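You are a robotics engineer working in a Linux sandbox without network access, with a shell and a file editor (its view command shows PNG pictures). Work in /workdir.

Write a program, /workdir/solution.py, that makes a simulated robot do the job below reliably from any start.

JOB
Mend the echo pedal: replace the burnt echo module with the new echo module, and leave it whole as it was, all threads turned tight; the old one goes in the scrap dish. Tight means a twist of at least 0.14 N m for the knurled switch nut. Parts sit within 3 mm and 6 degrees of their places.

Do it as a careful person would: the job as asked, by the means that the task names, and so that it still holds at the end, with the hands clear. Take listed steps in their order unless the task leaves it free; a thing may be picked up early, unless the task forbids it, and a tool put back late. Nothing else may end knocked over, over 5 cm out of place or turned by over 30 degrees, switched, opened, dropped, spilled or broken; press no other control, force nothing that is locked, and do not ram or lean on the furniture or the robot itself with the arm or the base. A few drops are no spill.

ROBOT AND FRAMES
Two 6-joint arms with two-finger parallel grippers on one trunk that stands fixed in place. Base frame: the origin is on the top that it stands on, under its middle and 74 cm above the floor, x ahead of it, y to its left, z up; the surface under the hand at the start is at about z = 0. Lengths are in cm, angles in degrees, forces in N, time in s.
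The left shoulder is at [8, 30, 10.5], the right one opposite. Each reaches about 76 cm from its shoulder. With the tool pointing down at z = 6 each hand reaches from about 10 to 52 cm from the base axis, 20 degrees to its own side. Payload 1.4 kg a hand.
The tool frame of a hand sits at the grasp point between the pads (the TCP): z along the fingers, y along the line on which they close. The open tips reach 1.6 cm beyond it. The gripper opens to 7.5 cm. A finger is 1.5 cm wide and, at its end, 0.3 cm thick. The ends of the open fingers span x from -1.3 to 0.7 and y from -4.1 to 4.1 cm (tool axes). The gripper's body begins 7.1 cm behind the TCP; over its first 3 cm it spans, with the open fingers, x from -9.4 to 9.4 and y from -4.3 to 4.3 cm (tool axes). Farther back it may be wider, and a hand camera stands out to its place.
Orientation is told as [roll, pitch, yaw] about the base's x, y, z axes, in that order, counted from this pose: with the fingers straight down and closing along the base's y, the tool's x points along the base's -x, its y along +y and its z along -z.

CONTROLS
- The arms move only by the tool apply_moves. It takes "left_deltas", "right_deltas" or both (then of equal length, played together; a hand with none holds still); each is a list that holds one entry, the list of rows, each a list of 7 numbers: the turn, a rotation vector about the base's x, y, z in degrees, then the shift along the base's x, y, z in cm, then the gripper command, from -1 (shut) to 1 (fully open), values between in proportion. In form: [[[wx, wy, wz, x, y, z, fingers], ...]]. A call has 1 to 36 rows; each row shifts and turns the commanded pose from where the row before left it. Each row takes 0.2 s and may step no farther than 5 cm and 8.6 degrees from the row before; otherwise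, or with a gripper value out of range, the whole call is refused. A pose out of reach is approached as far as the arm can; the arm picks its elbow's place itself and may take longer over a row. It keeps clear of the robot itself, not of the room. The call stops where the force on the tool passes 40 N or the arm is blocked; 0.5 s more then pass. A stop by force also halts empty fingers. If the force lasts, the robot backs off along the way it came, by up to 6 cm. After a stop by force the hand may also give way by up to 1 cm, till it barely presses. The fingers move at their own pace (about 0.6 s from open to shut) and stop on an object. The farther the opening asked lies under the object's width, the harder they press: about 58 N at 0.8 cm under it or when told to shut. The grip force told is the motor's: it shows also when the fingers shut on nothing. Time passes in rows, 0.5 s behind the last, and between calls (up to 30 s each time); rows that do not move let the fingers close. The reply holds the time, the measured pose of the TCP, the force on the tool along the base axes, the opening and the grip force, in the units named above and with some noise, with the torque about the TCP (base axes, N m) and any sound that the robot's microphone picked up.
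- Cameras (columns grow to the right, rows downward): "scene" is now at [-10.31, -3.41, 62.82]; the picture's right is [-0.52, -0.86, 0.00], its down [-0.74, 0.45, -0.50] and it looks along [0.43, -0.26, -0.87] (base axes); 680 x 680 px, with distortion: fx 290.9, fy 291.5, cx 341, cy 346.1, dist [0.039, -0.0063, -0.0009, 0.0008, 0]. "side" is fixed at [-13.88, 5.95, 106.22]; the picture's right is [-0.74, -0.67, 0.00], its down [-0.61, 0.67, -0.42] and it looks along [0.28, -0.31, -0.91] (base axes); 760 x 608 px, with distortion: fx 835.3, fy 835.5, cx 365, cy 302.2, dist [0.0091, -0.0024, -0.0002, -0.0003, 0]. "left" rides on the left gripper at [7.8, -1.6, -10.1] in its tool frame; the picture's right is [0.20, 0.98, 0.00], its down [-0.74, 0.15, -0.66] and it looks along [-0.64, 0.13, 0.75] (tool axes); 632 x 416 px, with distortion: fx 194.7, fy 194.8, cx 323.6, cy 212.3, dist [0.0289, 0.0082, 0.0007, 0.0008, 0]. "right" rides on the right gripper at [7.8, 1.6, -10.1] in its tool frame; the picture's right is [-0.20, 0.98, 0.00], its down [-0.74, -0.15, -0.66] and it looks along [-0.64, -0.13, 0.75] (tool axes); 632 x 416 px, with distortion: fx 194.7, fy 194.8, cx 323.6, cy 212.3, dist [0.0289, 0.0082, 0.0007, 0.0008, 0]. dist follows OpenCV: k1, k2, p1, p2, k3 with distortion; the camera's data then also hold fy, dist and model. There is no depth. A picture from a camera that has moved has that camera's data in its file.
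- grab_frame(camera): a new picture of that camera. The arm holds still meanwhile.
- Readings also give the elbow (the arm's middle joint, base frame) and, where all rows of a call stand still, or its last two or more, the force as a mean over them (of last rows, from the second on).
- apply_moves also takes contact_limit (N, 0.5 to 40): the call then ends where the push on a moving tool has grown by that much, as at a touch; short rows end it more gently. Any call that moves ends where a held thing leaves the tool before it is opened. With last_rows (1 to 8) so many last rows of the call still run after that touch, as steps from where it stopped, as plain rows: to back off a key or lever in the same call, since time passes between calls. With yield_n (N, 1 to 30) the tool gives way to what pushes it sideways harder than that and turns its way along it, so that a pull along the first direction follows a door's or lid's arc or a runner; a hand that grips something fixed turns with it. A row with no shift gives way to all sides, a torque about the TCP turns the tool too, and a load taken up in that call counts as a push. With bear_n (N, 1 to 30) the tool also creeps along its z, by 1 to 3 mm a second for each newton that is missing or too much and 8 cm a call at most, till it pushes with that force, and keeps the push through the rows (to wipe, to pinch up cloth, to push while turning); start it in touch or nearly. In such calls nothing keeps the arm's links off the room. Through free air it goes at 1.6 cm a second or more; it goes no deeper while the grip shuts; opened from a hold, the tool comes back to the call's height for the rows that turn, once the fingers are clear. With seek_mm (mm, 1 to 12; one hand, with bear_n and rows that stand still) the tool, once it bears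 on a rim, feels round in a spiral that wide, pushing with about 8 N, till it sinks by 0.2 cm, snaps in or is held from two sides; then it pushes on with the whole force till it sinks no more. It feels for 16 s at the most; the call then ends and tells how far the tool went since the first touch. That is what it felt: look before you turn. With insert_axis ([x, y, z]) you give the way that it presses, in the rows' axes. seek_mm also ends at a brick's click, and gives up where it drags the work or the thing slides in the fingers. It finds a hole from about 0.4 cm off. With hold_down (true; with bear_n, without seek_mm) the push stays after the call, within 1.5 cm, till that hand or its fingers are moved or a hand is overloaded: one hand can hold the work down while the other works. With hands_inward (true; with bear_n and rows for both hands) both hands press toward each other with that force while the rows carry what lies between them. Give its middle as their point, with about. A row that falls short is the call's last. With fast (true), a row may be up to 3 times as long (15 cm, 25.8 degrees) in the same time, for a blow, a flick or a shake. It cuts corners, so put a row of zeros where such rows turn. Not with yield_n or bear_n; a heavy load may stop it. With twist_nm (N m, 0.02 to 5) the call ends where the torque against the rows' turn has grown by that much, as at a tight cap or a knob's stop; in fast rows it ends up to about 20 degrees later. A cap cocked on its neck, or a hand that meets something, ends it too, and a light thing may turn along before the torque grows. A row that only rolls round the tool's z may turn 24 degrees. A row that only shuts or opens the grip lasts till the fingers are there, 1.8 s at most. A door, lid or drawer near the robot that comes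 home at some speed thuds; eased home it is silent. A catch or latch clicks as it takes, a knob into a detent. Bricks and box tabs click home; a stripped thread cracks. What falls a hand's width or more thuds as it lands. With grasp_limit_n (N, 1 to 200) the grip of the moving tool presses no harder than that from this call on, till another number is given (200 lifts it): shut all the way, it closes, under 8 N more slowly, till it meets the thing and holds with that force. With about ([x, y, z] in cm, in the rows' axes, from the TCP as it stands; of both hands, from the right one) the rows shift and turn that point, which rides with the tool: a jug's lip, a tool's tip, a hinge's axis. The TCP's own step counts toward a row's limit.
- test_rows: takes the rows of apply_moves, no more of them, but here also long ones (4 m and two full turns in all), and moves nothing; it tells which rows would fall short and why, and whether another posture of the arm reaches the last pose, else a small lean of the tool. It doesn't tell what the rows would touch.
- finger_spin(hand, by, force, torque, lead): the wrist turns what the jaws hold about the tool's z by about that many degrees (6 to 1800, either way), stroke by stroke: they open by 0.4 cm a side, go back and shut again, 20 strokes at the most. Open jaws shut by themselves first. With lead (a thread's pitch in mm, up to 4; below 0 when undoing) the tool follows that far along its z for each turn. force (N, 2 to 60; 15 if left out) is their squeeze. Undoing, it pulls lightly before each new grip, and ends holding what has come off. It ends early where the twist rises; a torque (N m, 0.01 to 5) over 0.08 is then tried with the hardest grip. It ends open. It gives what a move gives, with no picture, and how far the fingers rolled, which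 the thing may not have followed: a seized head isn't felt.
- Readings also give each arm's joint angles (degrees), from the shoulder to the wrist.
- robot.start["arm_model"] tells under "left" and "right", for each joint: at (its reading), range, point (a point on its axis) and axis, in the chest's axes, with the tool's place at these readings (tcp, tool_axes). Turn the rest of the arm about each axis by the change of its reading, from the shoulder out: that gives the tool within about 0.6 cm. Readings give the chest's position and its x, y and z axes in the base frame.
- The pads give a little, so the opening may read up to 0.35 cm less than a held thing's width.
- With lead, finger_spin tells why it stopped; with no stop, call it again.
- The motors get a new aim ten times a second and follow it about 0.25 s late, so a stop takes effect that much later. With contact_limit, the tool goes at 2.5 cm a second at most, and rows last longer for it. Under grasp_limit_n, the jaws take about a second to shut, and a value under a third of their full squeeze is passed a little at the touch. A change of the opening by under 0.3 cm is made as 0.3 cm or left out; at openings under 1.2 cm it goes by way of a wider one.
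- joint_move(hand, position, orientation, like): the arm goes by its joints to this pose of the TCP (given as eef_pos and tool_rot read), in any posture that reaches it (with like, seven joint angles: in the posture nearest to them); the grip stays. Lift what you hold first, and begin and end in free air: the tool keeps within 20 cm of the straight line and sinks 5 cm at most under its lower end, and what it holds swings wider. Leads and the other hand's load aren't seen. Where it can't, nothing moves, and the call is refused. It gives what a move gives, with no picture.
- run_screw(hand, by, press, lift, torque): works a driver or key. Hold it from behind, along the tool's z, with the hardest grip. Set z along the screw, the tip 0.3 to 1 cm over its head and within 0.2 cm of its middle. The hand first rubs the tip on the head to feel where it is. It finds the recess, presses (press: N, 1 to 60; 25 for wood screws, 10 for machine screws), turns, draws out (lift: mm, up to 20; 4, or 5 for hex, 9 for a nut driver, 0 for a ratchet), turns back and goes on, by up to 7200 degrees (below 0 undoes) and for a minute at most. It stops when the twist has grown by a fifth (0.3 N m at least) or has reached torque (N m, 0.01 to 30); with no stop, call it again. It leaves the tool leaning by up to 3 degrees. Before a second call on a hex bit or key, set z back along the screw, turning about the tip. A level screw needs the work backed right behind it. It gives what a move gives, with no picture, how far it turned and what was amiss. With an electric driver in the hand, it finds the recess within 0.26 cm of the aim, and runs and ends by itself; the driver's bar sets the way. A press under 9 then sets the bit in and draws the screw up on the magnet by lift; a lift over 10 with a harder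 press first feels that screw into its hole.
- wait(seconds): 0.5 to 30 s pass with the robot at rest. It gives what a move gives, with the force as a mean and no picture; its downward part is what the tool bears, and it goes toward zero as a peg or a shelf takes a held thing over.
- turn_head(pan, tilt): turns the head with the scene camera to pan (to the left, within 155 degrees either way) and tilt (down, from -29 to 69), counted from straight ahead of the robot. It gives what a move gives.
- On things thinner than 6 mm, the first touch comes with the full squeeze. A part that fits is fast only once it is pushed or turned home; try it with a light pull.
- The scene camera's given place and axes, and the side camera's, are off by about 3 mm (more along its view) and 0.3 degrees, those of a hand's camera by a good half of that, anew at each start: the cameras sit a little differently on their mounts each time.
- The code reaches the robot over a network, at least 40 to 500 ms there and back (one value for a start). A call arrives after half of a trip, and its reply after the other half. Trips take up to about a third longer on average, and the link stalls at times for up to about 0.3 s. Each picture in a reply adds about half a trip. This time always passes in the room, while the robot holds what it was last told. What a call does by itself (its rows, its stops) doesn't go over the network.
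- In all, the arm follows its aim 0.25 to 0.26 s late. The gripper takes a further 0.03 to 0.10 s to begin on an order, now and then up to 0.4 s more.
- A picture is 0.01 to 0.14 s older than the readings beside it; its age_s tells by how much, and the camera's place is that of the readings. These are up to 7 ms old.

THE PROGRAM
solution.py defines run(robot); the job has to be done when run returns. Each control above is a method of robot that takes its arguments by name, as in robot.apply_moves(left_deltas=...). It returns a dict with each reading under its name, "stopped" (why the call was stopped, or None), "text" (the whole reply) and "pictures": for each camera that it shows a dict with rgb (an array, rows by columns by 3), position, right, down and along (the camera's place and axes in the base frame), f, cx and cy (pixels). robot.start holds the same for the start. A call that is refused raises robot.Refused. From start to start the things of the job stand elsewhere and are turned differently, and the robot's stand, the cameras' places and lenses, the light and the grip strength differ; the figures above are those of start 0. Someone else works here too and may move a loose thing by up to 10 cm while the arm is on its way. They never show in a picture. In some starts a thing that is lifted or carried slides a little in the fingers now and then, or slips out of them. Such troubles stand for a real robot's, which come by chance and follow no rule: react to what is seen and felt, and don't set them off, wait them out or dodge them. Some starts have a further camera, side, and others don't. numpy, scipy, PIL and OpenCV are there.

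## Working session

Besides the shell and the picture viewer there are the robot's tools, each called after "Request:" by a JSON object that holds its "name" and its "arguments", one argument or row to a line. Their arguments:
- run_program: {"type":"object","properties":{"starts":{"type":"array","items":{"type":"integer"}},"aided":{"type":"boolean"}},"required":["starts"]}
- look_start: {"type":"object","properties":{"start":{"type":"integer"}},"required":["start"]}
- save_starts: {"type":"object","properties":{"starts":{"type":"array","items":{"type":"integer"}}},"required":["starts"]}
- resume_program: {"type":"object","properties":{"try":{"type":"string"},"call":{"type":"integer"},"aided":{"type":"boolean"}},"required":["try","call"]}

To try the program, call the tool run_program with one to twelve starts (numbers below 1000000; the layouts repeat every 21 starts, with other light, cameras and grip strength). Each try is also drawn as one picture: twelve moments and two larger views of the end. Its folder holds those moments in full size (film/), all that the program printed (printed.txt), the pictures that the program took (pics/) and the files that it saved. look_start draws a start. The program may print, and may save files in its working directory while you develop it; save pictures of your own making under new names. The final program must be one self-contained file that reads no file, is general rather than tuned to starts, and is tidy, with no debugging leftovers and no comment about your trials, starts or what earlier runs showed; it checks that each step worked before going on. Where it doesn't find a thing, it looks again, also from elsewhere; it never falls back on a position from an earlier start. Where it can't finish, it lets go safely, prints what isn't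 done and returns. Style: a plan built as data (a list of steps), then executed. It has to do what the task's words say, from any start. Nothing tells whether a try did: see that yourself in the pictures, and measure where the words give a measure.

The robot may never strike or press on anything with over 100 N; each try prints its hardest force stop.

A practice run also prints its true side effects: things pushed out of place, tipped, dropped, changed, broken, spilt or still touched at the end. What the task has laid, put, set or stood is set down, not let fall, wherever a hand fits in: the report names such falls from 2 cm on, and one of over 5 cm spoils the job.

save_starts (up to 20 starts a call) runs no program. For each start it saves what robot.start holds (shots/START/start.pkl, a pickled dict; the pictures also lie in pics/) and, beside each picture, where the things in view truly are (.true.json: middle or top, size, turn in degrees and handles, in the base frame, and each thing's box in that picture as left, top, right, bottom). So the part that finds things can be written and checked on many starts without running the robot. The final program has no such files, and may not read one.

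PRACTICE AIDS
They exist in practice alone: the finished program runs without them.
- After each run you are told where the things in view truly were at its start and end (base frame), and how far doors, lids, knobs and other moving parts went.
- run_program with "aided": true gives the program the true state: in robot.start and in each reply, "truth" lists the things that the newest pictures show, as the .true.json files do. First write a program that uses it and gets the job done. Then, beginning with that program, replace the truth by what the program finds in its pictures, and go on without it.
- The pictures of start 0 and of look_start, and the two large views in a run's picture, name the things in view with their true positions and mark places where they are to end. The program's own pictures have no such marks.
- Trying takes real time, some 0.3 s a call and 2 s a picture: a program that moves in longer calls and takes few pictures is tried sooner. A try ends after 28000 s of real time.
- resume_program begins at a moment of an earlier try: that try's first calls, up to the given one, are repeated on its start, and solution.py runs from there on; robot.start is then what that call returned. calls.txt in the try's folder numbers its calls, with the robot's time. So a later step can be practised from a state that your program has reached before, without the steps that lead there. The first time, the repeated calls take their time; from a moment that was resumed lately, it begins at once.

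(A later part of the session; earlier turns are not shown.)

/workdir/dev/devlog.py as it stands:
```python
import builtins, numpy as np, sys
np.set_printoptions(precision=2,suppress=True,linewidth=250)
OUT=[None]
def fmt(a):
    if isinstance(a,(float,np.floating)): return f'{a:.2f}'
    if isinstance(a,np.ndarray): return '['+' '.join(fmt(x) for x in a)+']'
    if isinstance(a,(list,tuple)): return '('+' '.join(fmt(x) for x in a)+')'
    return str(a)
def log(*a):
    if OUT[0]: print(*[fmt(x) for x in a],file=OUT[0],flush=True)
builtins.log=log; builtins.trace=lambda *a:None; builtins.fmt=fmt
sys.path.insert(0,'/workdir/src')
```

```bash
cd /workdir; cat src/g_plan.py
```

```text
from f_bench import *

# ---------------------------------------------------------------- choosing poses and ways

IMPOSSIBLE = 30.0
HOLD_FORCE, PUSH_FORCES = 23, (27, 32, 36)
PAD, NUT_OPENING = 0.6, 3.5
TIP_CORNERS = np.array([(x, y, TIP) for x in (0.7, -0.46) for y in (0.27, -0.27)])
BODY_ENDS = np.array([(8.0, 0, -10), (-8.0, 0, -8)])
CHANCE = np.random.default_rng(0)


def crowding(margin, scale):
    """A cost that fades as a margin grows, and is forbidding below zero."""
    return np.where(margin > 0, np.exp(-np.maximum(margin, 0) / scale), IMPOSSIBLE - 3 * margin / scale)


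def minimise(cost, low, high, count=600, rounds=6):
    """The best of random tries within bounds, drawn ever closer round the good ones; and its cost."""
    low, high = np.array(low, float), np.array(high, float)
    tries = CHANCE.uniform(low, high, (2 * count, len(low)))
    costs = cost(*tries.T)
    for k in range(rounds):
        best = np.argsort(costs)[:max(count // (8 << k), 4)]
        fresh = tries[CHANCE.choice(best, count // 2)]
        fresh = np.clip(fresh + CHANCE.normal(0, 0.1 * 0.65 ** k, fresh.shape) * (high - low), low, high)
        tries, costs = np.vstack([tries[best], fresh]), np.r_[costs[best], cost(*fresh.T)]
    return tries[np.argmin(costs)], costs.min()


def grasp_of(part, yaw, pitch, along=0.0):
    """The tool's pose in a part's axes, and the width that it shuts on."""
    choice = np.round(np.asarray(yaw) / 360 * len(part.spans)).astype(int) % len(part.spans)
    tool = pose(rotation=turn(stack(0, pitch, 0)) @ DOWN) @ pose((0, 0, PAD - TIP))
    height = part.pinch - carry(tool, TIP_CORNERS)[..., 2].min(-1)
    return flat(along, 0, height, choice * 360 / len(part.spans)) @ tool, part.spans[choice]


def fingertip_on(x, y, z, lean_x, lean_y, spin):
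    """The pose at which the shut fingers touch a level surface at a point."""
    tool = tool_at(stack(0, 0, 0, lean_x, lean_y, spin))
    corners = carry(tool, TIP_CORNERS)
    middle = corners.mean(-2)
    return flat(x - middle[..., 0], y - middle[..., 1], z - corners[..., 2].min(-1)) @ tool


def opening_for(part, span):
    return np.minimum(span + (1.7 if part.wide else 0.9), 7.5)


class Planner:
    def __init__(self, bench):
        self.bench, self.rig, self.pedal = bench, bench.rig, bench.pedal

    def strain(self, hand, tools, width, without=()):
        """A cost for the nearness of joint stops, of things and of snags at each of the poses."""
        room = self.bench.room(hand.link.beads(tools, width), without)
        slim, bulky = room[..., :SLIM_BEADS], room[..., SLIM_BEADS:]
        from_snags = [norm(carry(tools, BODY_ENDS) - carry(snag, BODY_ENDS), -1).mean(-1) for snag in hand.snags]
        return (2 * crowding(hand.link.freedom(hand.aim(tools)) - 4, 6) + 2 * crowding(bulky.min(-1) - 0.5, 0.7)
                + crowding(slim.min(-1), 0.05) + 0.3 * np.exp(-slim.clip(0) / 0.15).sum(-1)
                + sum(3 * np.exp(-(distance / 6) ** 2) for distance in from_snags))

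    def best_hand(self, cost, low, high, count=200, rounds=4):
        """The hand and the numbers that suit a cost best; no hand if nothing does."""
        options = [(*minimise(lambda *a: cost(hand, *a), low, high, count, rounds), hand) for hand in self.rig.hands]
        choice, value, hand = min(options, key=lambda option: option[1])
        log("best", hand.side, choice, value)  # dev
        return (hand if value < IMPOSSIBLE else None), choice

    def grasp_strain(self, hand, part, frames, yaw, pitch, along):
        grasp, span = grasp_of(part, yaw, pitch, along)
        cost = (pitch / 22) ** 2 + (along / 4) ** 2
        for frame in frames:
            cost = cost + self.strain(hand, frame @ grasp, opening_for(part, span), [part])
            cost = cost + crowding(hand.link.freedom(hand.aim(raised(frame @ grasp, 3 + part.clear))) - 4, 4)
        return cost

    def grasp(self, part, frames):
        """The hand, grasp and span that suit a part at all of these frames, or None."""
        limits = np.array([180, 35, max(part.size[0] / 2 - 4.5, 0)])
        hand, choice = self.best_hand(lambda hand, *a: self.grasp_strain(hand, part, frames, *a), -limits, limits)
        return hand and (hand, *grasp_of(part, *choice))

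    def lifting(self, part):
        """The same for taking a part from where it is to some vacant place."""
        frame, reach = self.bench.frame_of(part), max(part.size[0] / 2 - 4.5, 0)
        places, costs = self.vacancies(part, frame)

        def cost(hand, rank, *grasp):
            return self.grasp_strain(hand, part, [frame, places[rank.astype(int)]], *grasp) + costs[rank.astype(int)]

        hand, choice = self.best_hand(cost, (0, -180, -35, -reach), (len(costs) - 1, 180, 35, reach), 800)
        return hand and (hand, *grasp_of(part, *choice[1:]))

    def hold_strain(self, holder, tools, width, x, y, lean_x, lean_y, spin):
        """The same cost for a hand that holds the pedal down while the other passes through tools."""
        top = COVER_Z if self.bench.parts["cover"].seated else BOARD_Z
        hold = self.bench.frame_of(self.pedal) @ fingertip_on(x, y, top, lean_x, lean_y, spin)
        worker = self.rig.other(holder)
        aim = holder.aim(hold)
        leads = [holder.link.lead_for(aim, share * HOLD_FORCE) for share in (1.0, 0.65, 0.3)]
        body = holder.link.hull(hold, 0.0)[:, 6:]
        commands = np.concatenate([holder.link.hull(tool, 0.0)[:, 6:] for tool in (aim, leads[0])], 1)
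        apart = np.min([np.minimum(bead_gap(body, worker.link.hull(tool, width)) - 0.8,
                                   bead_gap(commands, worker.link.hull(worker.aim(tool), width)))
                        for tool in tools], 0)
        freedom = np.min([holder.link.freedom(tool) for tool in [holder.aim(raised(hold, 4)), *leads]], 0)
        return (self.strain(holder, raised(hold, 0.45), 0.3) + 5 * crowding(apart, 0.9) + 2 * crowding(freedom - 4, 5)
                + (np.hypot(lean_x, lean_y) / 35) ** 4 + (y / 2) ** 4), hold

    def pair(self, cost, low, high):
        """The worker and the numbers that suit a cost of both hands best."""
        low, high = [*low, -7.1, -1.9, -45, -45, -180], [*high, 7.1, 1.9, 45, 45, 180]
        for count in (600, 2000):
            hand, choice = self.best_hand(lambda *a: cost(*a)[0], low, high, count, 8)
            if hand:
                return hand, choice[:-5], inv(self.bench.frame_of(self.pedal)) @ cost(hand, *choice[:, None])[1][0]
        raise Trouble("no way to bring both hands to the pedal")

    def pull(self, part):
        """The worker, its grasp and span, and the other hand's pose on the pedal, for pulling a part off."""
        frame, at = self.bench.frame_of(part), part.seat[0, 3]

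        def cost(hand, yaw, pitch, x, y, *lean):
            grasp, span = grasp_of(part, yaw, pitch)
            tools = [raised(frame @ grasp, height) for height in (0, 4)]
            strain, hold = self.hold_strain(self.rig.other(hand), tools, opening_for(part, span), x, y, *lean)
            lever = np.max([(8 - at) / (8 - x), (8 + at) / (8 + x), 2.8 / (2.8 - np.abs(y))], 0)
            return strain + self.grasp_strain(hand, part, [frame], yaw, pitch, 0.0) + 1.2 * lever ** 2, hold

        hand, choice, hold = self.pair(cost, (-180, -35), (180, 35))
        return hand, *grasp_of(part, *choice), hold

    def screwing(self, nut):
        """The worker, the least and most yaw of its strokes, and the other hand's pose on the pedal."""
        frame = pose((self.bench.frame_of(self.pedal) @ nut.seat)[:3, 3])

        def cost(hand, middle, sweep, *holding):
            yaws = np.linspace(middle - sweep / 2, middle + sweep / 2, 9)
            tools = [frame @ grasp_of(nut, yaw, 0.0)[0] for yaw in yaws]
            lifted = [raised(tool, 3.5) for tool in tools[::2]]
            strain, hold = self.hold_strain(self.rig.other(hand), tools[::2] + lifted, NUT_OPENING, *holding)
            rolls = [hand.link.posture(tool)["q"][:, 5] for tool in (tools[0], tools[-1])]
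            strain += 1.5 * np.max([self.strain(hand, raised(tool, 0.3), NUT_OPENING, [nut]) for tool in tools], 0)
            return strain + IMPOSSIBLE * (np.abs(np.abs(rolls[1] - rolls[0]) - sweep) > 30) + 500 / sweep, hold

        hand, (middle, sweep), hold = self.pair(cost, (-180, 60), (180, 160))
        return hand, middle - sweep / 2, middle + sweep / 2, hold

    def pushing(self, part):
        """The hand, and its pose in the pedal's axes, for pushing on the top of a seated part."""
        def push(*lean):
            return fingertip_on(part.seat[0, 3], 0, part.seat[2, 3] + part.size[2], *lean)

        def cost(hand, *lean):
            tools = self.bench.frame_of(self.pedal) @ push(*lean)
            aims = hand.aim(raised(tools, 4)), hand.link.lead_for(hand.aim(tools), PUSH_FORCES[1])
            return (self.strain(hand, raised(tools, 0.1), 0.3, [part]) + (np.hypot(*lean[:2]) / 12) ** 2
                    + sum(crowding(hand.link.freedom(aim) - 4, 4) for aim in aims))

        hand, lean = self.best_hand(cost, (-35, -35, -180), (35, 35, 180))
        if hand is None:
            raise Trouble(f"no hand can push on the {part.name}")
        return hand, push(*lean)

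    def viewpoint(self, hand, thing, width, liking):
        """A pose from which a hand's camera sees a thing from near by. liking: a further cost of the tool's
        poses and the camera's places in the thing's axes."""
        frame = self.bench.frame_of(thing)
        corners = carry(frame, stack(*np.meshgrid([-3, -1, 1, 3], [-3, 3], [1, 9])).reshape(-1, 3) * thing.size / 6)
        fingers = [(solid, inv(hand.mount), 0.3) for solid in gripper(width)]

        def cost(*numbers):
            tools = flat(*frame[:2, 3]) @ tool_at(stack(*numbers))
            points = carry(inv(tools @ hand.mount), corners)
            seen = unhidden(points.reshape(-1, 3), fingers).reshape(points.shape[:2])
            seen &= np.all(np.abs(points[..., :2]) < points[..., 2:] * [1.35, 0.9], -1)
            return (8 * (1 - seen.mean(1)) + norm(points, -1).mean(1) / 4 + self.strain(hand, raised(tools, -1), width)
                    + liking(tools, (inv(frame) @ tools @ hand.mount)[:, :3, 3]))

        choice, value = minimise(cost, (-22, -22, 4, -40, -40, -180), (22, 22, 14, 40, 40, 180), 500, 8)
        log("viewpoint", hand.side, choice, value)  # dev
        if value > IMPOSSIBLE:
            raise Trouble(f"the {hand.side} hand cannot get a view of the {thing.name}")
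        return flat(*frame[:2, 3]) @ tool_at(choice)

    def overlook(self, hand, thing, roll):
        """A view from well above, with the wrist near a roll."""
        def liking(tools, eyes):
            room = self.bench.room(hand.link.beads(tools, 4.5)).min(-1)
            turned = stack(hand.link.posture(tools)["q"][:, 5] - roll, tilt_of(tools @ pose(rotation=DOWN))) / 20
            aside = norm(tools[:, :2, 3] - self.bench.frame_of(thing)[:2, 3], 1)
            return dot(turned, turned) + aside / 5 + crowding(room - 3.0, 0.3)

        return self.viewpoint(hand, thing, 4.5, liking)

    def free_room(self, part):
        """For each cell, the distance to the nearest place that is not known to be bare table."""
        points = stack(*np.moveaxis(GRID[::2, ::2], -1, 0), 0.5, 0)
        taken = self.bench.room(points, [part]) < 0.25
        wood = cv2.morphologyEx(self.bench.wood.astype(np.uint8), cv2.MORPH_CLOSE, np.ones((5, 5), np.uint8))
        return distances(taken.repeat(2, 0).repeat(2, 1) | (wood == 0))

    def vacancies(self, part, next_place):
        """Frames for a part on bare table near where it goes next, the best ones first, and their costs."""
        x, y, yaw = CHANCE.uniform((7, -55, -180), (38, 55, 180), (40000, 3)).T
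        frames = flat(x, y, 0, yaw)
        room = self.free_room(part)[cells(carry(frames, part.beads[::2, :3]))].min(-1) - (1.4 if part.wide else 2.1)
        costs = (3 * crowding(room, 0.8) + norm(frames[:, :2, 3] - next_place[:2, 3], 1) / 8
                 + (wrap(yaw - yaw_of(next_place), part.period or 1) / 90) ** 2)
        best = np.argsort(costs)[:np.clip(np.sum(room > 0), 1, 2500)]
        return frames[best], costs[best]

    def place(self, part, frames, costs):
        """The one of some frames with their costs at which a held part is best set down, or None."""
        hand, tools = part.hand, frames @ inv(part.frame)
        costs = (costs + self.strain(hand, raised(tools, 0.1), opening_for(part, hand.width))
                 + crowding(hand.link.freedom(hand.aim(raised(tools, 4))) - 4, 4))
        log("place", part.name, frames[np.argmin(costs), :2, 3], yaw_of(frames[np.argmin(costs)]), costs.min(), np.sum(costs < IMPOSSIBLE))  # dev
        return frames[np.argmin(costs)] if costs.min() < IMPOSSIBLE else None

    def parking(self, part, next_place):
        return self.place(part, *self.vacancies(part, next_place))

    def in_dish(self, part, dish):
        x, y, yaw = CHANCE.uniform(-1, 1, (3, 2000)) * [[2.2], [1.2], [180]]
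        return self.place(part, dish.frame @ flat(x, y, DISH_FLOOR, yaw), (x / 2) ** 2 + (y / 1.5) ** 2)

    def route(self, hand, goal, width):
        """Corners of a way through free air to a goal, and by how much it lacks the wanted margins."""
        start, end, other = hand.link.coordinates(hand.tool), hand.link.coordinates(goal), self.rig.other(hand)
        arm, hull = other.beads()[10:], other.link.hull(other.sent, other.width)[10:]
        scale = np.array([1, 1, 1, 0.15, 0.15, 0.12])
        steps = int(np.clip(norm((end - start) * scale) / 2.5, 5, 22))

        def corners(height, x, y, share):
            first, last = (stack(*point[:2], np.maximum(point[2], height), *point[3:]) for point in (start, end))
            middle = (first + last) / 2 + stack(x, y, 0, *np.outer(end[3:] - start[3:], share))
            return np.stack(np.broadcast_arrays(start, first, middle, last, end), 1)

        def margins(points):
            tools = tool_at(points)
            beads, aims = hand.beads(tools, width), hand.aim(tools)
            apart = np.minimum(bead_gap(beads[..., 10:, :], arm), bead_gap(hand.link.hull(aims, width), hull))
            return stack(self.bench.room(beads).min(-1), apart / 2, hand.link.freedom(aims) / 4)

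        at_ends = margins(np.array([start, end]))

        def cost(*numbers):
            way = corners(*numbers)
            points = np.concatenate([np.linspace(way[:, k], way[:, k + 1], count + 1, axis=1)[:, 1:]
                                     for k, count in enumerate((2, steps, steps, 2))], 1)
            wanted = np.minimum(*(margin + 0.15 * norm((points - point) * scale, -1)[..., None] - 0.15
                                  for margin, point in zip(at_ends, (start, end))))
            had = margins(points)
            lack, pinch = ((np.minimum(wanted, most) - had).max((1, 2)).clip(0) for most in (1.3, (1.3, 1.9, 3.0)))
            length = norm(np.diff(way, axis=1) * scale, -1).sum(1)
            return 36 * lack + 4 * pinch + length / 30 + way[:, 2, 2] * (0.3 if hand.part else 0.02), lack, pinch

        heights = np.arange(min(start[2], end[2]), 18.5, 1.0)
        numbers = stack(heights, 0, 0, 0)
        costs, lack, pinch = cost(*numbers.T)
        choice = numbers[np.argmin(costs)]
        if (lack + pinch / 4)[np.argmin(costs)] > 0.1:
            detour, value = minimise(lambda *a: cost(*a)[0], (heights[0], -18, -18, -0.5), (18, 18, 18, 0.5), 60, 4)
            choice = detour if value < costs.min() else choice
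        log("route", hand.side, choice, np.ravel(cost(*choice[:, None])[1:]))  # dev
        return tool_at(corners(*choice[:, None])[0, 1:]), cost(*choice[:, None])[1][0]
```

```bash
cd /workdir; export OMP_NUM_THREADS=1 OPENBLAS_NUM_THREADS=1; (timeout 500 python dev/t_dry.py 13 > tmp/d13.txt 2>&1 &) ; timeout 500 python dev/t_dry.py 19 2>&1 | tail -5; sleep 10; tail -5 tmp/d13.txt; cat dev/stub.sh; cat solution.py; cat dev/sum.sh
```

```text
041_19 cpu 61 calls 460 []
pull_off: no free way for the left hand
041_13 cpu 66 calls 471 []
      pull_off burnt module discard burnt module | 238 TROUBLE pull_off no free way for the left hand
#!/bin/bash
# stub.sh [resume-state] [extra args]
cat > /workdir/solution.py <<F
import sys; sys.path.insert(0,'/workdir/dev')
import devrun
import i_run as M
def run(robot): devrun.play(robot,M,None,${1:-None}${2:+,$2})
F
cd /workdir; python -c "import solution"
import sys; sys.path.insert(0,'/workdir/dev')
import devrun
import i_run as M
def run(robot): devrun.play(robot,M,None,None)
#!/bin/bash
# sum.sh RUN : troubles and short rows per start
for d in /workdir/runs/$1_start*; do echo "## ${d##*/} short rows: $(grep -c 'out of reach' $d/out.txt)"; grep -E "TROUBLE|Traceback|left the tool" $d/out.txt | cut -c1-${2:-140} | head -${3:-8}; done
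```

Request:
{"name": "run_program", "arguments": {
  "starts": [13,14,17,40,42,43,46,48,52,53],
  "aided": true
}}

```text
start 13: the program ran to its end; ended at 16 s after 6 calls; force stops 0; side effects: none; picture: runs/043_start13/film.png
truly, at the start (base frame, cm): echo pedal base middle [14.9, -8.5, 2.7], turned -108.0 degrees; echo pedal cover middle [14.9, -8.5, 2.2], turned -108.0 degrees; new echo module middle [18.7, 19.8, 1.3], turned -87.0 degrees; knurled switch nut middle [13.0, -14.5, 4.1], turned -108.0 degrees; pedal knob middle [16.8, -2.6, 4.6], turned -108.0 degrees; pedal knob middle [15.8, -5.7, 4.6], turned -108.0 degrees; pedal knob middle [14.9, -8.7, 4.6], turned -108.0 degrees; scrap dish top [21.5, -31.8, 0.4], turned -108.0 degrees; power plug middle [46.7, 41.6, 0.9], turned -90.0 degrees; patch lead middle [34.7, 43.7, 0.7]; power plug middle [46.7, 45.6, 0.9], turned -90.0 degrees; patch plug middle [24.8, 41.6, 1.1], turned -90.0 degrees; scrap dish middle [21.5, -31.8, 0.7], turned -108.0 degrees; power plug middle [46.7, 48.8, 0.9], turned -90.0 degrees; patch plug middle [24.8, 45.6, 1.1], turned -90.0 degrees; patch lead middle [34.7, 50.9, 0.7]
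truly, at the end (base frame, cm): echo pedal base middle [14.9, -8.5, 2.7], turned -108.0 degrees; echo pedal cover middle [14.9, -8.5, 2.2], turned -108.0 degrees; new echo module middle [18.7, 19.8, 1.3], turned -87.0 degrees; knurled switch nut middle [13.0, -14.5, 4.1], turned -108.0 degrees; pedal knob middle [16.8, -2.6, 4.6], turned -108.0 degrees; pedal knob middle [15.8, -5.7, 4.6], turned -108.0 degrees; pedal knob middle [14.9, -8.7, 4.6], turned -108.0 degrees; scrap dish top [21.5, -31.8, 0.4], turned -108.0 degrees; scrap dish middle [21.5, -31.8, 0.7], turned -108.0 degrees; power plug middle [46.7, 41.6, 0.9], turned -90.0 degrees; patch lead middle [34.7, 43.7, 0.7]; power plug middle [46.7, 45.6, 0.9], turned -90.0 degrees; patch plug middle [24.8, 41.6, 1.1], turned -90.0 degrees; blue tour t-shirt middle [34.1, -58.7, 4.6], its own corners (two of the hem, then the upper outer ends) [[38.4, -48.8, 0.2], [36.5, -52.0, 0.2], [30.2, -49.0, 3.1], [31.5, -49.1, 0.4]], the middle of its top edge [32.0, -64.5, 7.9], 12% lying open; power plug middle [46.7, 48.8, 0.9], turned -90.0 degrees; patch plug middle [24.8, 45.6, 1.1], turned -90.0 degrees
CRASH 0 ('look round', [('survey',)]) KeyError('size')

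start 14: the program ran to its end; ended at 33 s after 12 calls; force stops 0; side effects: none; picture: runs/043_start14/film.png
truly, at the start (base frame, cm): echo pedal base middle [21.3, -21.4, 2.7], turned -77.0 degrees; echo pedal cover middle [21.3, -21.4, 2.2], turned -77.0 degrees; new echo module middle [15.5, 0.6, 1.3], turned -106.0 degrees; knurled switch nut middle [22.7, -27.5, 4.1], turned -77.0 degrees; pedal knob middle [19.9, -15.3, 4.6], turned -77.0 degrees; pedal knob middle [20.6, -18.5, 4.6], turned -77.0 degrees; pedal knob middle [21.4, -21.6, 4.6], turned -77.0 degrees; scrap dish top [13.8, -46.8, 0.4], turned -100.0 degrees; patch lead middle [34.7, 30.9, 0.7]; power plug middle [46.7, 28.8, 0.9], turned -90.0 degrees; power plug middle [46.7, 32.8, 0.9], turned -90.0 degrees; power plug middle [46.7, 25.6, 0.9], turned -90.0 degrees; patch lead middle [34.7, 23.7, 0.7]; power plug middle [46.7, 36.0, 0.9], turned -90.0 degrees; patch lead tray middle [31.2, 30.8, 0.5], turned -90.0 degrees; patch lead middle [34.7, 38.1, 0.7]
truly, at the end (base frame, cm): echo pedal base middle [21.3, -21.4, 2.7], turned -77.0 degrees; echo pedal cover middle [21.3, -21.4, 2.2], turned -77.0 degrees; new echo module middle [15.5, 0.6, 1.3], turned -106.0 degrees; knurled switch nut middle [22.7, -27.5, 4.1], turned -77.0 degrees; pedal knob middle [19.9, -15.3, 4.6], turned -77.0 degrees; pedal knob middle [20.6, -18.5, 4.6], turned -77.0 degrees; pedal knob middle [21.4, -21.6, 4.6], turned -77.0 degrees; scrap dish top [13.8, -46.8, 0.4], turned -100.0 degrees; scrap dish middle [13.8, -46.8, 0.7], turned -100.0 degrees; echo pedal leaflet middle [43.0, -14.4, 13.3], turned -77.0 degrees; spares dish middle [15.9, 0.5, 0.7], turned -106.0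 degrees; blue tour t-shirt middle [34.1, -78.7, 4.6], its own corners (two of the hem, then the upper outer ends) [[38.4, -68.8, 0.2], [36.5, -72.0, 0.2], [30.2, -69.0, 3.1], [31.5, -69.1, 0.4]], the middle of its top edge [32.0, -84.5, 7.9], 12% lying open; patch lead middle [34.7, 23.7, 0.7]
CRASH 1 ('calibrate the left hand', [('calibrate', 'left')]) KeyError('size')

start 17: the program ran to its end; ended at 48 s after 19 calls; force stops 0; side effects: none; picture: runs/043_start17/film.png
truly, at the start (base frame, cm): echo pedal base middle [15.2, -11.1, 2.7], turned -129.0 degrees; echo pedal cover middle [15.2, -11.1, 2.2], turned -129.0 degrees; new echo module middle [15.9, 8.7, 1.3], turned -104.0 degrees; knurled switch nut middle [11.2, -16.0, 4.1], turned -129.0 degrees; pedal knob middle [19.1, -6.3, 4.6], turned -129.0 degrees; pedal knob middle [17.1, -8.8, 4.6], turned -129.0 degrees; pedal knob middle [15.1, -11.2, 4.6], turned -129.0 degrees; scrap dish top [21.4, -41.8, 0.4], turned -76.0 degrees; patch lead middle [34.7, 33.7, 0.7]; power plug middle [46.7, 31.6, 0.9], turned -90.0 degrees; power plug middle [46.7, 35.6, 0.9], turned -90.0 degrees; power plug middle [46.7, 38.8, 0.9], turned -90.0 degrees; patch lead middle [34.7, 40.9, 0.7]; patch plug middle [24.8, 31.6, 1.1], turned -90.0 degrees; patch lead tray middle [31.2, 40.8, 0.5], turned -90.0 degrees; power plug middle [46.7, 42.8, 0.9], turned -90.0 degrees
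truly, at the end (base frame, cm): echo pedal base middle [15.2, -11.1, 2.7], turned -129.0 degrees; echo pedal cover middle [15.2, -11.1, 2.2], turned -129.0 degrees; new echo module middle [15.9, 8.7, 1.3], turned -104.0 degrees; knurled switch nut middle [11.2, -16.0, 4.1], turned -129.0 degrees; pedal knob middle [19.1, -6.3, 4.6], turned -129.0 degrees; pedal knob middle [17.1, -8.8, 4.6], turned -129.0 degrees; pedal knob middle [15.1, -11.2, 4.6], turned -129.0 degrees; scrap dish top [21.4, -41.8, 0.4], turned -76.0 degrees; scrap dish middle [21.4, -41.8, 0.7], turned -76.0 degrees; spares dish middle [16.3, 8.6, 0.7], turned -104.0 degrees; echo pedal leaflet middle [41.8, -11.1, 13.3], turned -89.0 degrees; blue tour t-shirt middle [34.1, -68.7, 4.6], its own corners (two of the hem, then the upper outer ends) [[38.4, -58.8, 0.2], [36.5, -62.0, 0.2], [30.2, -59.0, 3.1], [31.5, -59.1, 0.4]], the middle of its top edge [32.0, -74.5, 7.9], 12% lying open; patch plug middle [24.8, 31.6, 1.1], turned -90.0 degrees
CRASH 1 ('calibrate the left hand', [('calibrate', 'left')]) KeyError('size')

start 40: the program ran to its end; ended at 1 s after 1 calls; force stops 0; side effects: none; picture: runs/043_start40/film.png
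truly, at the start (base frame, cm): echo pedal base middle [23.9, 11.0, 2.7], turned -80.0 degrees; echo pedal cover middle [23.9, 11.0, 2.2], turned -80.0 degrees; new echo module middle [18.2, 40.7, 1.3], turned -99.0 degrees; knurled switch nut middle [24.9, 4.7, 4.1], turned -80.0 degrees; pedal knob middle [22.8, 17.1, 4.6], turned -80.0 degrees; pedal knob middle [23.4, 13.9, 4.6], turned -80.0 degrees; pedal knob middle [23.9, 10.8, 4.6], turned -80.0 degrees; scrap dish top [16.5, -7.6, 0.4], turned -67.0 degrees; blue tour t-shirt middle [34.1, -38.7, 4.6], its own corners (two of the hem, then the upper outer ends) [[38.4, -28.8, 0.2], [36.5, -32.0, 0.2], [30.2, -29.0, 3.1], [31.5, -29.1, 0.4]], the middle of its top edge [32.0, -44.5, 7.9], 12% lying open; echo pedal leaflet middle [42.4, 22.7, 13.3], turned -89.0 degrees; spares dish middle [18.6, 40.6, 0.7], turned -99.0 degrees; masking tape roll middle [68.0, -23.0, 1.0], turned -90.0 degrees; scrap dish middle [16.5, -7.6, 0.7], turned -67.0 degrees; copper wire spool middle [69.5, -44.0, 2.5], turned -70.0 degrees; patch plug middle [24.8, 61.6, 1.1], turned -90.0 degrees; patch lead middle [34.7, 63.7, 0.7]
truly, at the end (base frame, cm): echo pedal base middle [23.9, 11.0, 2.7], turned -80.0 degrees; echo pedal cover middle [23.9, 11.0, 2.2], turned -80.0 degrees; new echo module middle [18.2, 40.7, 1.3], turned -99.0 degrees; knurled switch nut middle [24.9, 4.7, 4.1], turned -80.0 degrees; pedal knob middle [22.8, 17.1, 4.6], turned -80.0 degrees; pedal knob middle [23.4, 13.9, 4.6], turned -80.0 degrees; pedal knob middle [23.9, 10.8, 4.6], turned -80.0 degrees; scrap dish top [16.5, -7.6, 0.4], turned -67.0 degrees; blue tour t-shirt middle [34.1, -38.7, 4.6], its own corners (two of the hem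, then the upper outer ends) [[38.4, -28.8, 0.2], [36.5, -32.0, 0.2], [30.2, -29.0, 3.1], [31.5, -29.1, 0.4]], the middle of its top edge [32.0, -44.5, 7.9], 12% lying open; echo pedal leaflet middle [42.4, 22.7, 13.3], turned -89.0 degrees; spares dish middle [18.6, 40.6, 0.7], turned -99.0 degrees; masking tape roll middle [68.0, -23.0, 1.0], turned -90.0 degrees; scrap dish middle [16.5, -7.6, 0.7], turned -67.0 degrees; copper wire spool middle [69.5, -44.0, 2.5], turned -70.0 degrees; patch plug middle [24.8, 61.6, 1.1], turned -90.0 degrees; patch lead middle [34.7, 63.7, 0.7]
CRASH 0 ('look round', [('survey',)]) KeyError('size')

start 42: the program ran to its end; ended at 53 s after 20 calls; force stops 0; side effects: none; picture: runs/043_start42/film.png
truly, at the start (base frame, cm): echo pedal base middle [23.1, -24.9, 2.7], turned -75.0 degrees; echo pedal cover middle [23.1, -24.9, 2.2], turned -75.0 degrees; new echo module middle [13.5, -3.0, 1.3], turned -99.0 degrees; knurled switch nut middle [24.7, -31.0, 4.1], turned -75.0 degrees; pedal knob middle [21.5, -18.9, 4.6], turned -75.0 degrees; pedal knob middle [22.3, -22.0, 4.6], turned -75.0 degrees; pedal knob middle [23.1, -25.1, 4.6], turned -75.0 degrees; scrap dish top [14.4, -46.0, 0.4], turned -113.0 degrees; patch lead middle [34.7, 30.9, 0.7]; power plug middle [46.7, 28.8, 0.9], turned -90.0 degrees; power plug middle [46.7, 32.8, 0.9], turned -90.0 degrees; power plug middle [46.7, 25.6, 0.9], turned -90.0 degrees; patch lead middle [34.7, 23.7, 0.7]; patch lead tray middle [31.2, 30.8, 0.5], turned -90.0 degrees; power plug middle [46.7, 36.0, 0.9], turned -90.0 degrees; patch lead middle [34.7, 38.1, 0.7]
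truly, at the end (base frame, cm): echo pedal base middle [23.1, -24.9, 2.7], turned -75.0 degrees; echo pedal cover middle [23.1, -24.9, 2.2], turned -75.0 degrees; new echo module middle [13.5, -3.0, 1.3], turned -99.0 degrees; knurled switch nut middle [24.7, -31.0, 4.1], turned -75.0 degrees; pedal knob middle [21.5, -18.9, 4.6], turned -75.0 degrees; pedal knob middle [22.3, -22.0, 4.6], turned -75.0 degrees; pedal knob middle [23.1, -25.1, 4.6], turned -75.0 degrees; scrap dish top [14.4, -46.0, 0.4], turned -113.0 degrees; echo pedal leaflet middle [42.2, -13.1, 13.3], turned -92.0 degrees; scrap dish middle [14.4, -46.0, 0.7], turned -113.0 degrees; spares dish middle [13.9, -3.1, 0.7], turned -99.0 degrees; patch plug middle [24.8, 21.6, 1.1], turned -90.0 degrees; patch lead middle [34.7, 23.7, 0.7]; patch plug middle [24.8, 25.6, 1.1], turned -90.0 degrees; power plug middle [46.7, 21.6, 0.9], turned -90.0 degrees; blue tour t-shirt middle [34.1, -78.7, 4.6], its own corners (two of the hem, then the upper outer ends) [[38.4, -68.8, 0.2], [36.5, -72.0, 0.2], [30.2, -69.0, 3.1], [31.5, -69.1, 0.4]], the middle of its top edge [32.0, -84.5, 7.9], 12% lying open
CRASH 1 ('calibrate the left hand', [('calibrate', 'left')]) KeyError('size')

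start 43: the program ran to its end; ended at 30 s after 11 calls; force stops 0; side effects: none; picture: runs/043_start43/film.png
truly, at the start (base frame, cm): echo pedal base middle [13.1, -10.9, 2.7], turned -133.0 degrees; echo pedal cover middle [13.1, -10.9, 2.2], turned -133.0 degrees; new echo module middle [15.5, 9.5, 1.3], turned -96.0 degrees; knurled switch nut middle [8.8, -15.4, 4.1], turned -133.0 degrees; pedal knob middle [17.4, -6.4, 4.6], turned -133.0 degrees; pedal knob middle [15.2, -8.7, 4.6], turned -133.0 degrees; pedal knob middle [13.0, -11.0, 4.6], turned -133.0 degrees; scrap dish top [20.9, -41.7, 0.4], turned -111.0 degrees; patch lead middle [34.7, 33.7, 0.7]; power plug middle [46.7, 31.6, 0.9], turned -90.0 degrees; echo pedal leaflet middle [43.3, -24.4, 13.3], turned -76.0 degrees; power plug middle [46.7, 35.6, 0.9], turned -90.0 degrees; power plug middle [46.7, 38.8, 0.9], turned -90.0 degrees; patch lead middle [34.7, 40.9, 0.7]; patch plug middle [24.8, 31.6, 1.1], turned -90.0 degrees; patch lead tray middle [31.2, 40.8, 0.5], turned -90.0 degrees
truly, at the end (base frame, cm): echo pedal base middle [13.1, -10.9, 2.7], turned -133.0 degrees; echo pedal cover middle [13.1, -10.9, 2.2], turned -133.0 degrees; new echo module middle [15.5, 9.5, 1.3], turned -96.0 degrees; knurled switch nut middle [8.8, -15.4, 4.1], turned -133.0 degrees; pedal knob middle [17.4, -6.4, 4.6], turned -133.0 degrees; pedal knob middle [15.2, -8.7, 4.6], turned -133.0 degrees; pedal knob middle [13.0, -11.0, 4.6], turned -133.0 degrees; scrap dish top [20.9, -41.7, 0.4], turned -111.0 degrees; scrap dish middle [20.9, -41.7, 0.7], turned -111.0 degrees; spares dish middle [15.9, 9.4, 0.7], turned -96.0 degrees; blue tour t-shirt middle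 [34.1, -68.7, 4.6], its own corners (two of the hem, then the upper outer ends) [[38.4, -58.8, 0.2], [36.5, -62.0, 0.2], [30.2, -59.0, 3.1], [31.5, -59.1, 0.4]], the middle of its top edge [32.0, -74.5, 7.9], 12% lying open; echo pedal leaflet middle [43.3, -24.4, 13.3], turned -76.0 degrees; patch plug middle [24.8, 31.6, 1.1], turned -90.0 degrees
CRASH 1 ('calibrate the left hand', [('calibrate', 'left')]) KeyError('size')

start 46: the program ran to its end; ended at 49 s after 19 calls; force stops 0; side effects: none; picture: runs/043_start46/film.png
truly, at the start (base frame, cm): echo pedal base middle [23.4, -19.7, 2.7], turned -61.0 degrees; echo pedal cover middle [23.4, -19.7, 2.2], turned -61.0 degrees; new echo module middle [16.4, 6.5, 1.3], turned -92.0 degrees; knurled switch nut middle [26.4, -25.3, 4.1], turned -61.0 degrees; pedal knob middle [20.4, -14.3, 4.6], turned -61.0 degrees; pedal knob middle [21.9, -17.1, 4.6], turned -61.0 degrees; pedal knob middle [23.5, -19.9, 4.6], turned -61.0 degrees; scrap dish top [19.5, -40.4, 0.4], turned -82.0 degrees; patch lead middle [34.7, 33.7, 0.7]; power plug middle [46.7, 31.6, 0.9], turned -90.0 degrees; power plug middle [46.7, 35.6, 0.9], turned -90.0 degrees; power plug middle [46.7, 38.8, 0.9], turned -90.0 degrees; patch lead middle [34.7, 40.9, 0.7]; patch plug middle [24.8, 31.6, 1.1], turned -90.0 degrees; patch lead tray middle [31.2, 40.8, 0.5], turned -90.0 degrees; power plug middle [46.7, 42.8, 0.9], turned -90.0 degrees
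truly, at the end (base frame, cm): echo pedal base middle [23.4, -19.7, 2.7], turned -61.0 degrees; echo pedal cover middle [23.4, -19.7, 2.2], turned -61.0 degrees; new echo module middle [16.4, 6.5, 1.3], turned -92.0 degrees; knurled switch nut middle [26.4, -25.3, 4.1], turned -61.0 degrees; pedal knob middle [20.4, -14.3, 4.6], turned -61.0 degrees; pedal knob middle [21.9, -17.1, 4.6], turned -61.0 degrees; pedal knob middle [23.5, -19.9, 4.6], turned -61.0 degrees; scrap dish top [19.5, -40.4, 0.4], turned -82.0 degrees; scrap dish middle [19.5, -40.4, 0.7], turned -82.0 degrees; echo pedal leaflet middle [43.7, -11.0, 13.3], turned -90.0 degrees; spares dish middle [16.8, 6.4, 0.7], turned -92.0 degrees; blue tour t-shirt middle [34.1, -68.7, 4.6], its own corners (two of the hem, then the upper outer ends) [[38.4, -58.8, 0.2], [36.5, -62.0, 0.2], [30.2, -59.0, 3.1], [31.5, -59.1, 0.4]], the middle of its top edge [32.0, -74.5, 7.9], 12% lying open
CRASH 1 ('calibrate the left hand', [('calibrate', 'left')]) KeyError('size')

start 48: the program ran to its end; ended at 27 s after 10 calls; force stops 0; side effects: none; picture: runs/043_start48/film.png
truly, at the start (base frame, cm): echo pedal base middle [23.1, 2.2, 2.7], turned -120.0 degrees; echo pedal cover middle [23.1, 2.2, 2.2], turned -120.0 degrees; new echo module middle [16.6, 18.2, 1.3], turned -97.0 degrees; knurled switch nut middle [20.0, -3.3, 4.1], turned -120.0 degrees; pedal knob middle [26.2, 7.6, 4.6], turned -120.0 degrees; pedal knob middle [24.6, 4.8, 4.6], turned -120.0 degrees; pedal knob middle [23.0, 2.0, 4.6], turned -120.0 degrees; scrap dish top [21.7, -32.8, 0.4], turned -83.0 degrees; scrap dish middle [21.7, -32.8, 0.7], turned -83.0 degrees; power plug middle [46.7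, 41.6, 0.9], turned -90.0 degrees; patch lead middle [34.7, 43.7, 0.7]; power plug middle [46.7, 45.6, 0.9], turned -90.0 degrees; patch plug middle [24.8, 41.6, 1.1], turned -90.0 degrees; echo pedal leaflet middle [42.6, -10.8, 13.3], turned -90.0 degrees; power plug middle [46.7, 48.8, 0.9], turned -90.0 degrees; patch plug middle [24.8, 45.6, 1.1], turned -90.0 degrees
truly, at the end (base frame, cm): echo pedal base middle [23.1, 2.2, 2.7], turned -120.0 degrees; echo pedal cover middle [23.1, 2.2, 2.2], turned -120.0 degrees; new echo module middle [16.6, 18.2, 1.3], turned -97.0 degrees; knurled switch nut middle [20.0, -3.3, 4.1], turned -120.0 degrees; pedal knob middle [26.2, 7.6, 4.6], turned -120.0 degrees; pedal knob middle [24.6, 4.8, 4.6], turned -120.0 degrees; pedal knob middle [23.0, 2.0, 4.6], turned -120.0 degrees; scrap dish top [21.7, -32.8, 0.4], turned -83.0 degrees; spares dish middle [17.0, 18.1, 0.7], turned -97.0 degrees; scrap dish middle [21.7, -32.8, 0.7], turned -83.0 degrees; blue tour t-shirt middle [34.1, -58.7, 4.6], its own corners (two of the hem, then the upper outer ends) [[38.4, -48.8, 0.2], [36.5, -52.0, 0.2], [30.2, -49.0, 3.1], [31.5, -49.1, 0.4]], the middle of its top edge [32.0, -64.5, 7.9], 12% lying open; echo pedal leaflet middle [42.6, -10.8, 13.3], turned -90.0 degrees; patch plug middle [24.8, 41.6, 1.1], turned -90.0 degrees; patch plug middle [24.8, 45.6, 1.1], turned -90.0 degrees; patch lead middle [34.7, 43.7, 0.7]; patch plug middle [24.8, 48.8, 1.1], turned -90.0 degrees
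CRASH 1 ('calibrate the left hand', [('calibrate', 'left')]) KeyError('size')

start 52: the program ran to its end; ended at 30 s after 12 calls; force stops 0; side effects: none; picture: runs/043_start52/film.png
truly, at the start (base frame, cm): echo pedal base middle [15.5, -16.6, 2.7], turned -88.0 degrees; echo pedal cover middle [15.5, -16.6, 2.2], turned -88.0 degrees; new echo module middle [17.4, 0.7, 1.3], turned -102.0 degrees; knurled switch nut middle [15.7, -22.9, 4.1], turned -88.0 degrees; pedal knob middle [15.2, -10.4, 4.6], turned -88.0 degrees; pedal knob middle [15.3, -13.6, 4.6], turned -88.0 degrees; pedal knob middle [15.5, -16.8, 4.6], turned -88.0 degrees; scrap dish top [13.6, -46.8, 0.4], turned -104.0 degrees; patch lead middle [34.7, 30.9, 0.7]; power plug middle [46.7, 28.8, 0.9], turned -90.0 degrees; power plug middle [46.7, 32.8, 0.9], turned -90.0 degrees; patch lead middle [34.7, 23.7, 0.7]; power plug middle [46.7, 25.6, 0.9], turned -90.0 degrees; patch lead tray middle [31.2, 30.8, 0.5], turned -90.0 degrees; power plug middle [46.7, 36.0, 0.9], turned -90.0 degrees; patch lead middle [34.7, 38.1, 0.7]
truly, at the end (base frame, cm): echo pedal base middle [15.5, -16.6, 2.7], turned -88.0 degrees; echo pedal cover middle [15.5, -16.6, 2.2], turned -88.0 degrees; new echo module middle [17.4, 0.7, 1.3], turned -102.0 degrees; knurled switch nut middle [15.7, -22.9, 4.1], turned -88.0 degrees; pedal knob middle [15.2, -10.4, 4.6], turned -88.0 degrees; pedal knob middle [15.3, -13.6, 4.6], turned -88.0 degrees; pedal knob middle [15.5, -16.8, 4.6], turned -88.0 degrees; scrap dish top [13.6, -46.8, 0.4], turned -104.0 degrees; scrap dish middle [13.6, -46.8, 0.7], turned -104.0 degrees; spares dish middle [17.8, 0.6, 0.7],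 turned -102.0 degrees; echo pedal leaflet middle [40.4, -21.9, 13.3], turned -104.0 degrees; blue tour t-shirt middle [34.1, -78.7, 4.6], its own corners (two of the hem, then the upper outer ends) [[38.4, -68.8, 0.2], [36.5, -72.0, 0.2], [30.2, -69.0, 3.1], [31.5, -69.1, 0.4]], the middle of its top edge [32.0, -84.5, 7.9], 12% lying open; patch plug middle [24.8, 21.6, 1.1], turned -90.0 degrees; patch plug middle [24.8, 25.6, 1.1], turned -90.0 degrees; patch lead middle [34.7, 23.7, 0.7]
CRASH 1 ('calibrate the left hand', [('calibrate', 'left')]) KeyError('size')

start 53: the program ran to its end; ended at 1 s after 1 calls; force stops 0; side effects: none; picture: runs/043_start53/film.png
truly, at the start (base frame, cm): echo pedal base middle [17.2, 10.7, 2.7], turned -65.0 degrees; echo pedal cover middle [17.2, 10.7, 2.2], turned -65.0 degrees; new echo module middle [21.2, 40.5, 1.3], turned -95.0 degrees; knurled switch nut middle [19.9, 5.0, 4.1], turned -65.0 degrees; pedal knob middle [14.5, 16.3, 4.6], turned -65.0 degrees; pedal knob middle [15.9, 13.4, 4.6], turned -65.0 degrees; pedal knob middle [17.3, 10.5, 4.6], turned -65.0 degrees; scrap dish top [14.0, -5.5, 0.4], turned -99.0 degrees; echo pedal leaflet middle [43.2, 26.9, 13.3], turned -85.0 degrees; blue tour t-shirt middle [34.1, -38.7, 4.6], its own corners (two of the hem, then the upper outer ends) [[38.4, -28.8, 0.2], [36.5, -32.0, 0.2], [30.2, -29.0, 3.1], [31.5, -29.1, 0.4]], the middle of its top edge [32.0, -44.5, 7.9], 12% lying open; spares dish middle [21.6, 40.5, 0.7], turned -95.0 degrees; masking tape roll middle [68.0, -23.0, 1.0], turned -90.0 degrees; patch plug middle [24.8, 61.6, 1.1], turned -90.0 degrees; copper wire spool middle [69.5, -44.0, 2.5], turned -70.0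 degrees; patch lead middle [34.7, 63.7, 0.7]; scrap dish middle [14.0, -5.5, 0.7], turned -99.0 degrees
truly, at the end (base frame, cm): echo pedal base middle [17.2, 10.7, 2.7], turned -65.0 degrees; echo pedal cover middle [17.2, 10.7, 2.2], turned -65.0 degrees; new echo module middle [21.2, 40.5, 1.3], turned -95.0 degrees; knurled switch nut middle [19.9, 5.0, 4.1], turned -65.0 degrees; pedal knob middle [14.5, 16.3, 4.6], turned -65.0 degrees; pedal knob middle [15.9, 13.4, 4.6], turned -65.0 degrees; pedal knob middle [17.3, 10.5, 4.6], turned -65.0 degrees; scrap dish top [14.0, -5.5, 0.4], turned -99.0 degrees; echo pedal leaflet middle [43.2, 26.9, 13.3], turned -85.0 degrees; blue tour t-shirt middle [34.1, -38.7, 4.6], its own corners (two of the hem, then the upper outer ends) [[38.4, -28.8, 0.2], [36.5, -32.0, 0.2], [30.2, -29.0, 3.1], [31.5, -29.1, 0.4]], the middle of its top edge [32.0, -44.5, 7.9], 12% lying open; spares dish middle [21.6, 40.5, 0.7], turned -95.0 degrees; masking tape roll middle [68.0, -23.0, 1.0], turned -90.0 degrees; patch plug middle [24.8, 61.6, 1.1], turned -90.0 degrees; copper wire spool middle [69.5, -44.0, 2.5], turned -70.0 degrees; patch lead middle [34.7, 63.7, 0.7]; scrap dish middle [14.0, -5.5, 0.7], turned -99.0 degrees
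CRASH 0 ('look round', [('survey',)]) KeyError('size')
```

```bash
cd /workdir; cat dev/devrun.py; grep -n "size" dev/devlog.py
```

```text
"""Development wrapper: logs, traces, truth, state saving."""
import sys, pickle, time, traceback, builtins, os, glob
sys.path.insert(0,'/workdir/dev')
import devlog
from devlog import log, fmt
import numpy as np, cv2
class Spy:
    def __init__(s,robot,start=None,n=0):
        s.r=robot; s.start=start or robot.start; s.Refused=robot.Refused; s.n=n; s.truth={}; s.t=0; s.job=None; s.note(robot.start); s.fresh=[]
    def note(s,r):
        s.fresh=r.get('truth',[])
        for t in s.fresh:
            o=s.truth.get(t['name'])
            if o and t['name'] in('blue tour t-shirt','echo pedal leaflet','patch lead tray','scrap dish','spares dish') and 'centre' in t:
                o=[x for x in o if 'centre' in x]
                if o and np.abs(np.r_[t['centre'],t['size']]-np.r_[o[0]['centre'],o[0]['size']]).max()>0.25: log('   MOVED',t['name'],o[0]['centre'],t['centre'],o[0]['size'],t['size'])
        for n in {t['name'] for t in s.fresh}: s.truth[n]=[t for t in s.fresh if t['name']==n]
    def __getattr__(s,name):
        def call(**k):
            s.n+=1; r=getattr(s.r,name)(**k); s.t=r.get('t',s.t); s.note(r)
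            ex=[l[:300] for l in r['text'].split('\n') if l and not l.startswith(('t:','left_','right_','chest','head pan','right joints','left joints','stops so far'))]
            if ex and name!='grab_frame': log('   !!',name,ex)
            return r
        return call
NAMES={'pedal':'echo pedal base','cover':'echo pedal cover','nut':'knurled switch nut','new module':'new echo module','burnt module':'burnt echo module'}
def true_frame(spy,thing,near,M):
    c=[t for t in spy.truth.get(NAMES.get(thing.name,'pedal knob'),[])]
    if not c: return None,None
    t=min(c,key=lambda t:np.linalg.norm(np.array(t['centre'])-near[:3,3]))
    return M.flat(*t['centre'][:2],t['centre'][2]-t['size'][2]/2,t['yaw']),t
def setup(robot,M,resume=None):
    out=open('out.txt','w'); st=pickle.load(open(resume,'rb')) if resume else None
    spy=Spy(robot,st and st['start'],st['n'] if st else 0)
    def lg(*a): print(spy.n,*[fmt(x) for x in a],file=out,flush=True)
    devlog.OUT[0]=out; builtins.log=lg; globals()['log']=lg
    job=M.Job(spy); spy.job=job; b=job.bench; os.makedirs('tr',exist_ok=True)
    def trace(sight,thing,fit,bl):
        p,d,w=M.visible_edges(thing.shape,fit.frame,bl)
        pickle.dump(dict(rgb=sight.view.rgb,px=sight.view.project(M.carry(fit.frame,p)),frame=fit.frame,bl=bl,name=thing.name,focal=sight.view.focal,centre=sight.view.centre,dist=sight.view.dist,shape=thing.shape,match=fit.match),open(f'tr/{spy.n:04d}_{thing.name.replace(" ","")}.pkl','wb'))
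    builtins.trace=trace
    def truth(tag,part):
        """believed and true offset of a part from its seat"""
        if not spy.truth: return
        f=b.frame_of(part); P=b.frame_of(b.pedal); F,t=true_frame(spy,part,f,M); Q,q=true_frame(spy,b.pedal,P,M)
        if F is None or Q is None: return
        Q[2,3]=0
        lg('   TRUTH',tag,part.name,'believed',M.own_gap(f,P@part.seat),'true',M.own_gap(F,Q@part.seat)[[0,1,2,5]],'tilt',t['tilt'],'abs err',f[:3,3]-F[:3,3],'pedal',M.gap(P,Q)[[0,1,5]],q['tilt'])
    builtins.truth=truth
    things=[b.pedal,b.leaflet,b.spares,b.scrap,*b.parts.values()]
    HK=('read','command','sent','opening','width','mount','mounts','duty')
    if st:
        b.belief.mean,b.belief.cov=st['mean'],st['cov']; b.wood,cl=st['maps']; b.clutter=cl if isinstance(cl,list) else [(M.distances(M.distances(cl>0)>d),t) for d,t in M.CLUTTER_HEIGHTS]
        for h,d in zip(job.rig.hands,st['hands']): h.__dict__.update(d); h.note(robot.start); h.sent=d.get('sent',h.command)
        for t,d in zip(things,st['things']):
            t.__dict__.update(d)
            if t.hand is not None: t.hand=job.rig.hands[t.hand]; t.hand.part=t
        b.attended=b.parts.get(st['attended']); b.pedal.assemble(); job.__dict__.update(st.get('extra',{}))
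    def save(k):
        lg('STATE',spy.n,'step',k,'t',spy.t)
        pickle.dump(dict(start=spy.start,n=spy.n,k=k,mean=b.belief.mean,cov=b.belief.cov,maps=(b.wood,b.clutter),hands=[{k:h.__dict__[k] for k in HK} for h in job.rig.hands],
            things=[{**{k:v for k,v in t.__dict__.items() if k in('frame','seated','lift','heading','fitted')},'hand':t.hand and job.rig.hands.index(t.hand)} for t in things],attended=b.attended and b.attended.name,
            extra={k:v for k,v in job.__dict__.items() if isinstance(v,(int,float,bool,set))}),open(f'state{spy.n}.pkl','wb'))
    builtins.save=save
    return job,(st['k'] if st else 0)
def play(robot,M,plan=None,resume=None,upto=None,k0=None):
    job,k=setup(robot,M,resume); k0=k if k0 is None else k0
    for k,step in list(enumerate(plan or M.PLAN))[k0:upto]:
        save(k); log('==',*[x for a in step[1] for x in a])
        try:
            if not M.carry_out(job,step[1]): print('GAVE UP',k,step); save(k); return job
        except Exception as e:
            log(traceback.format_exc()); print('CRASH',k,step,repr(e)); return job
    save(k+1); print('done',job.rig.robot.t); return job
```

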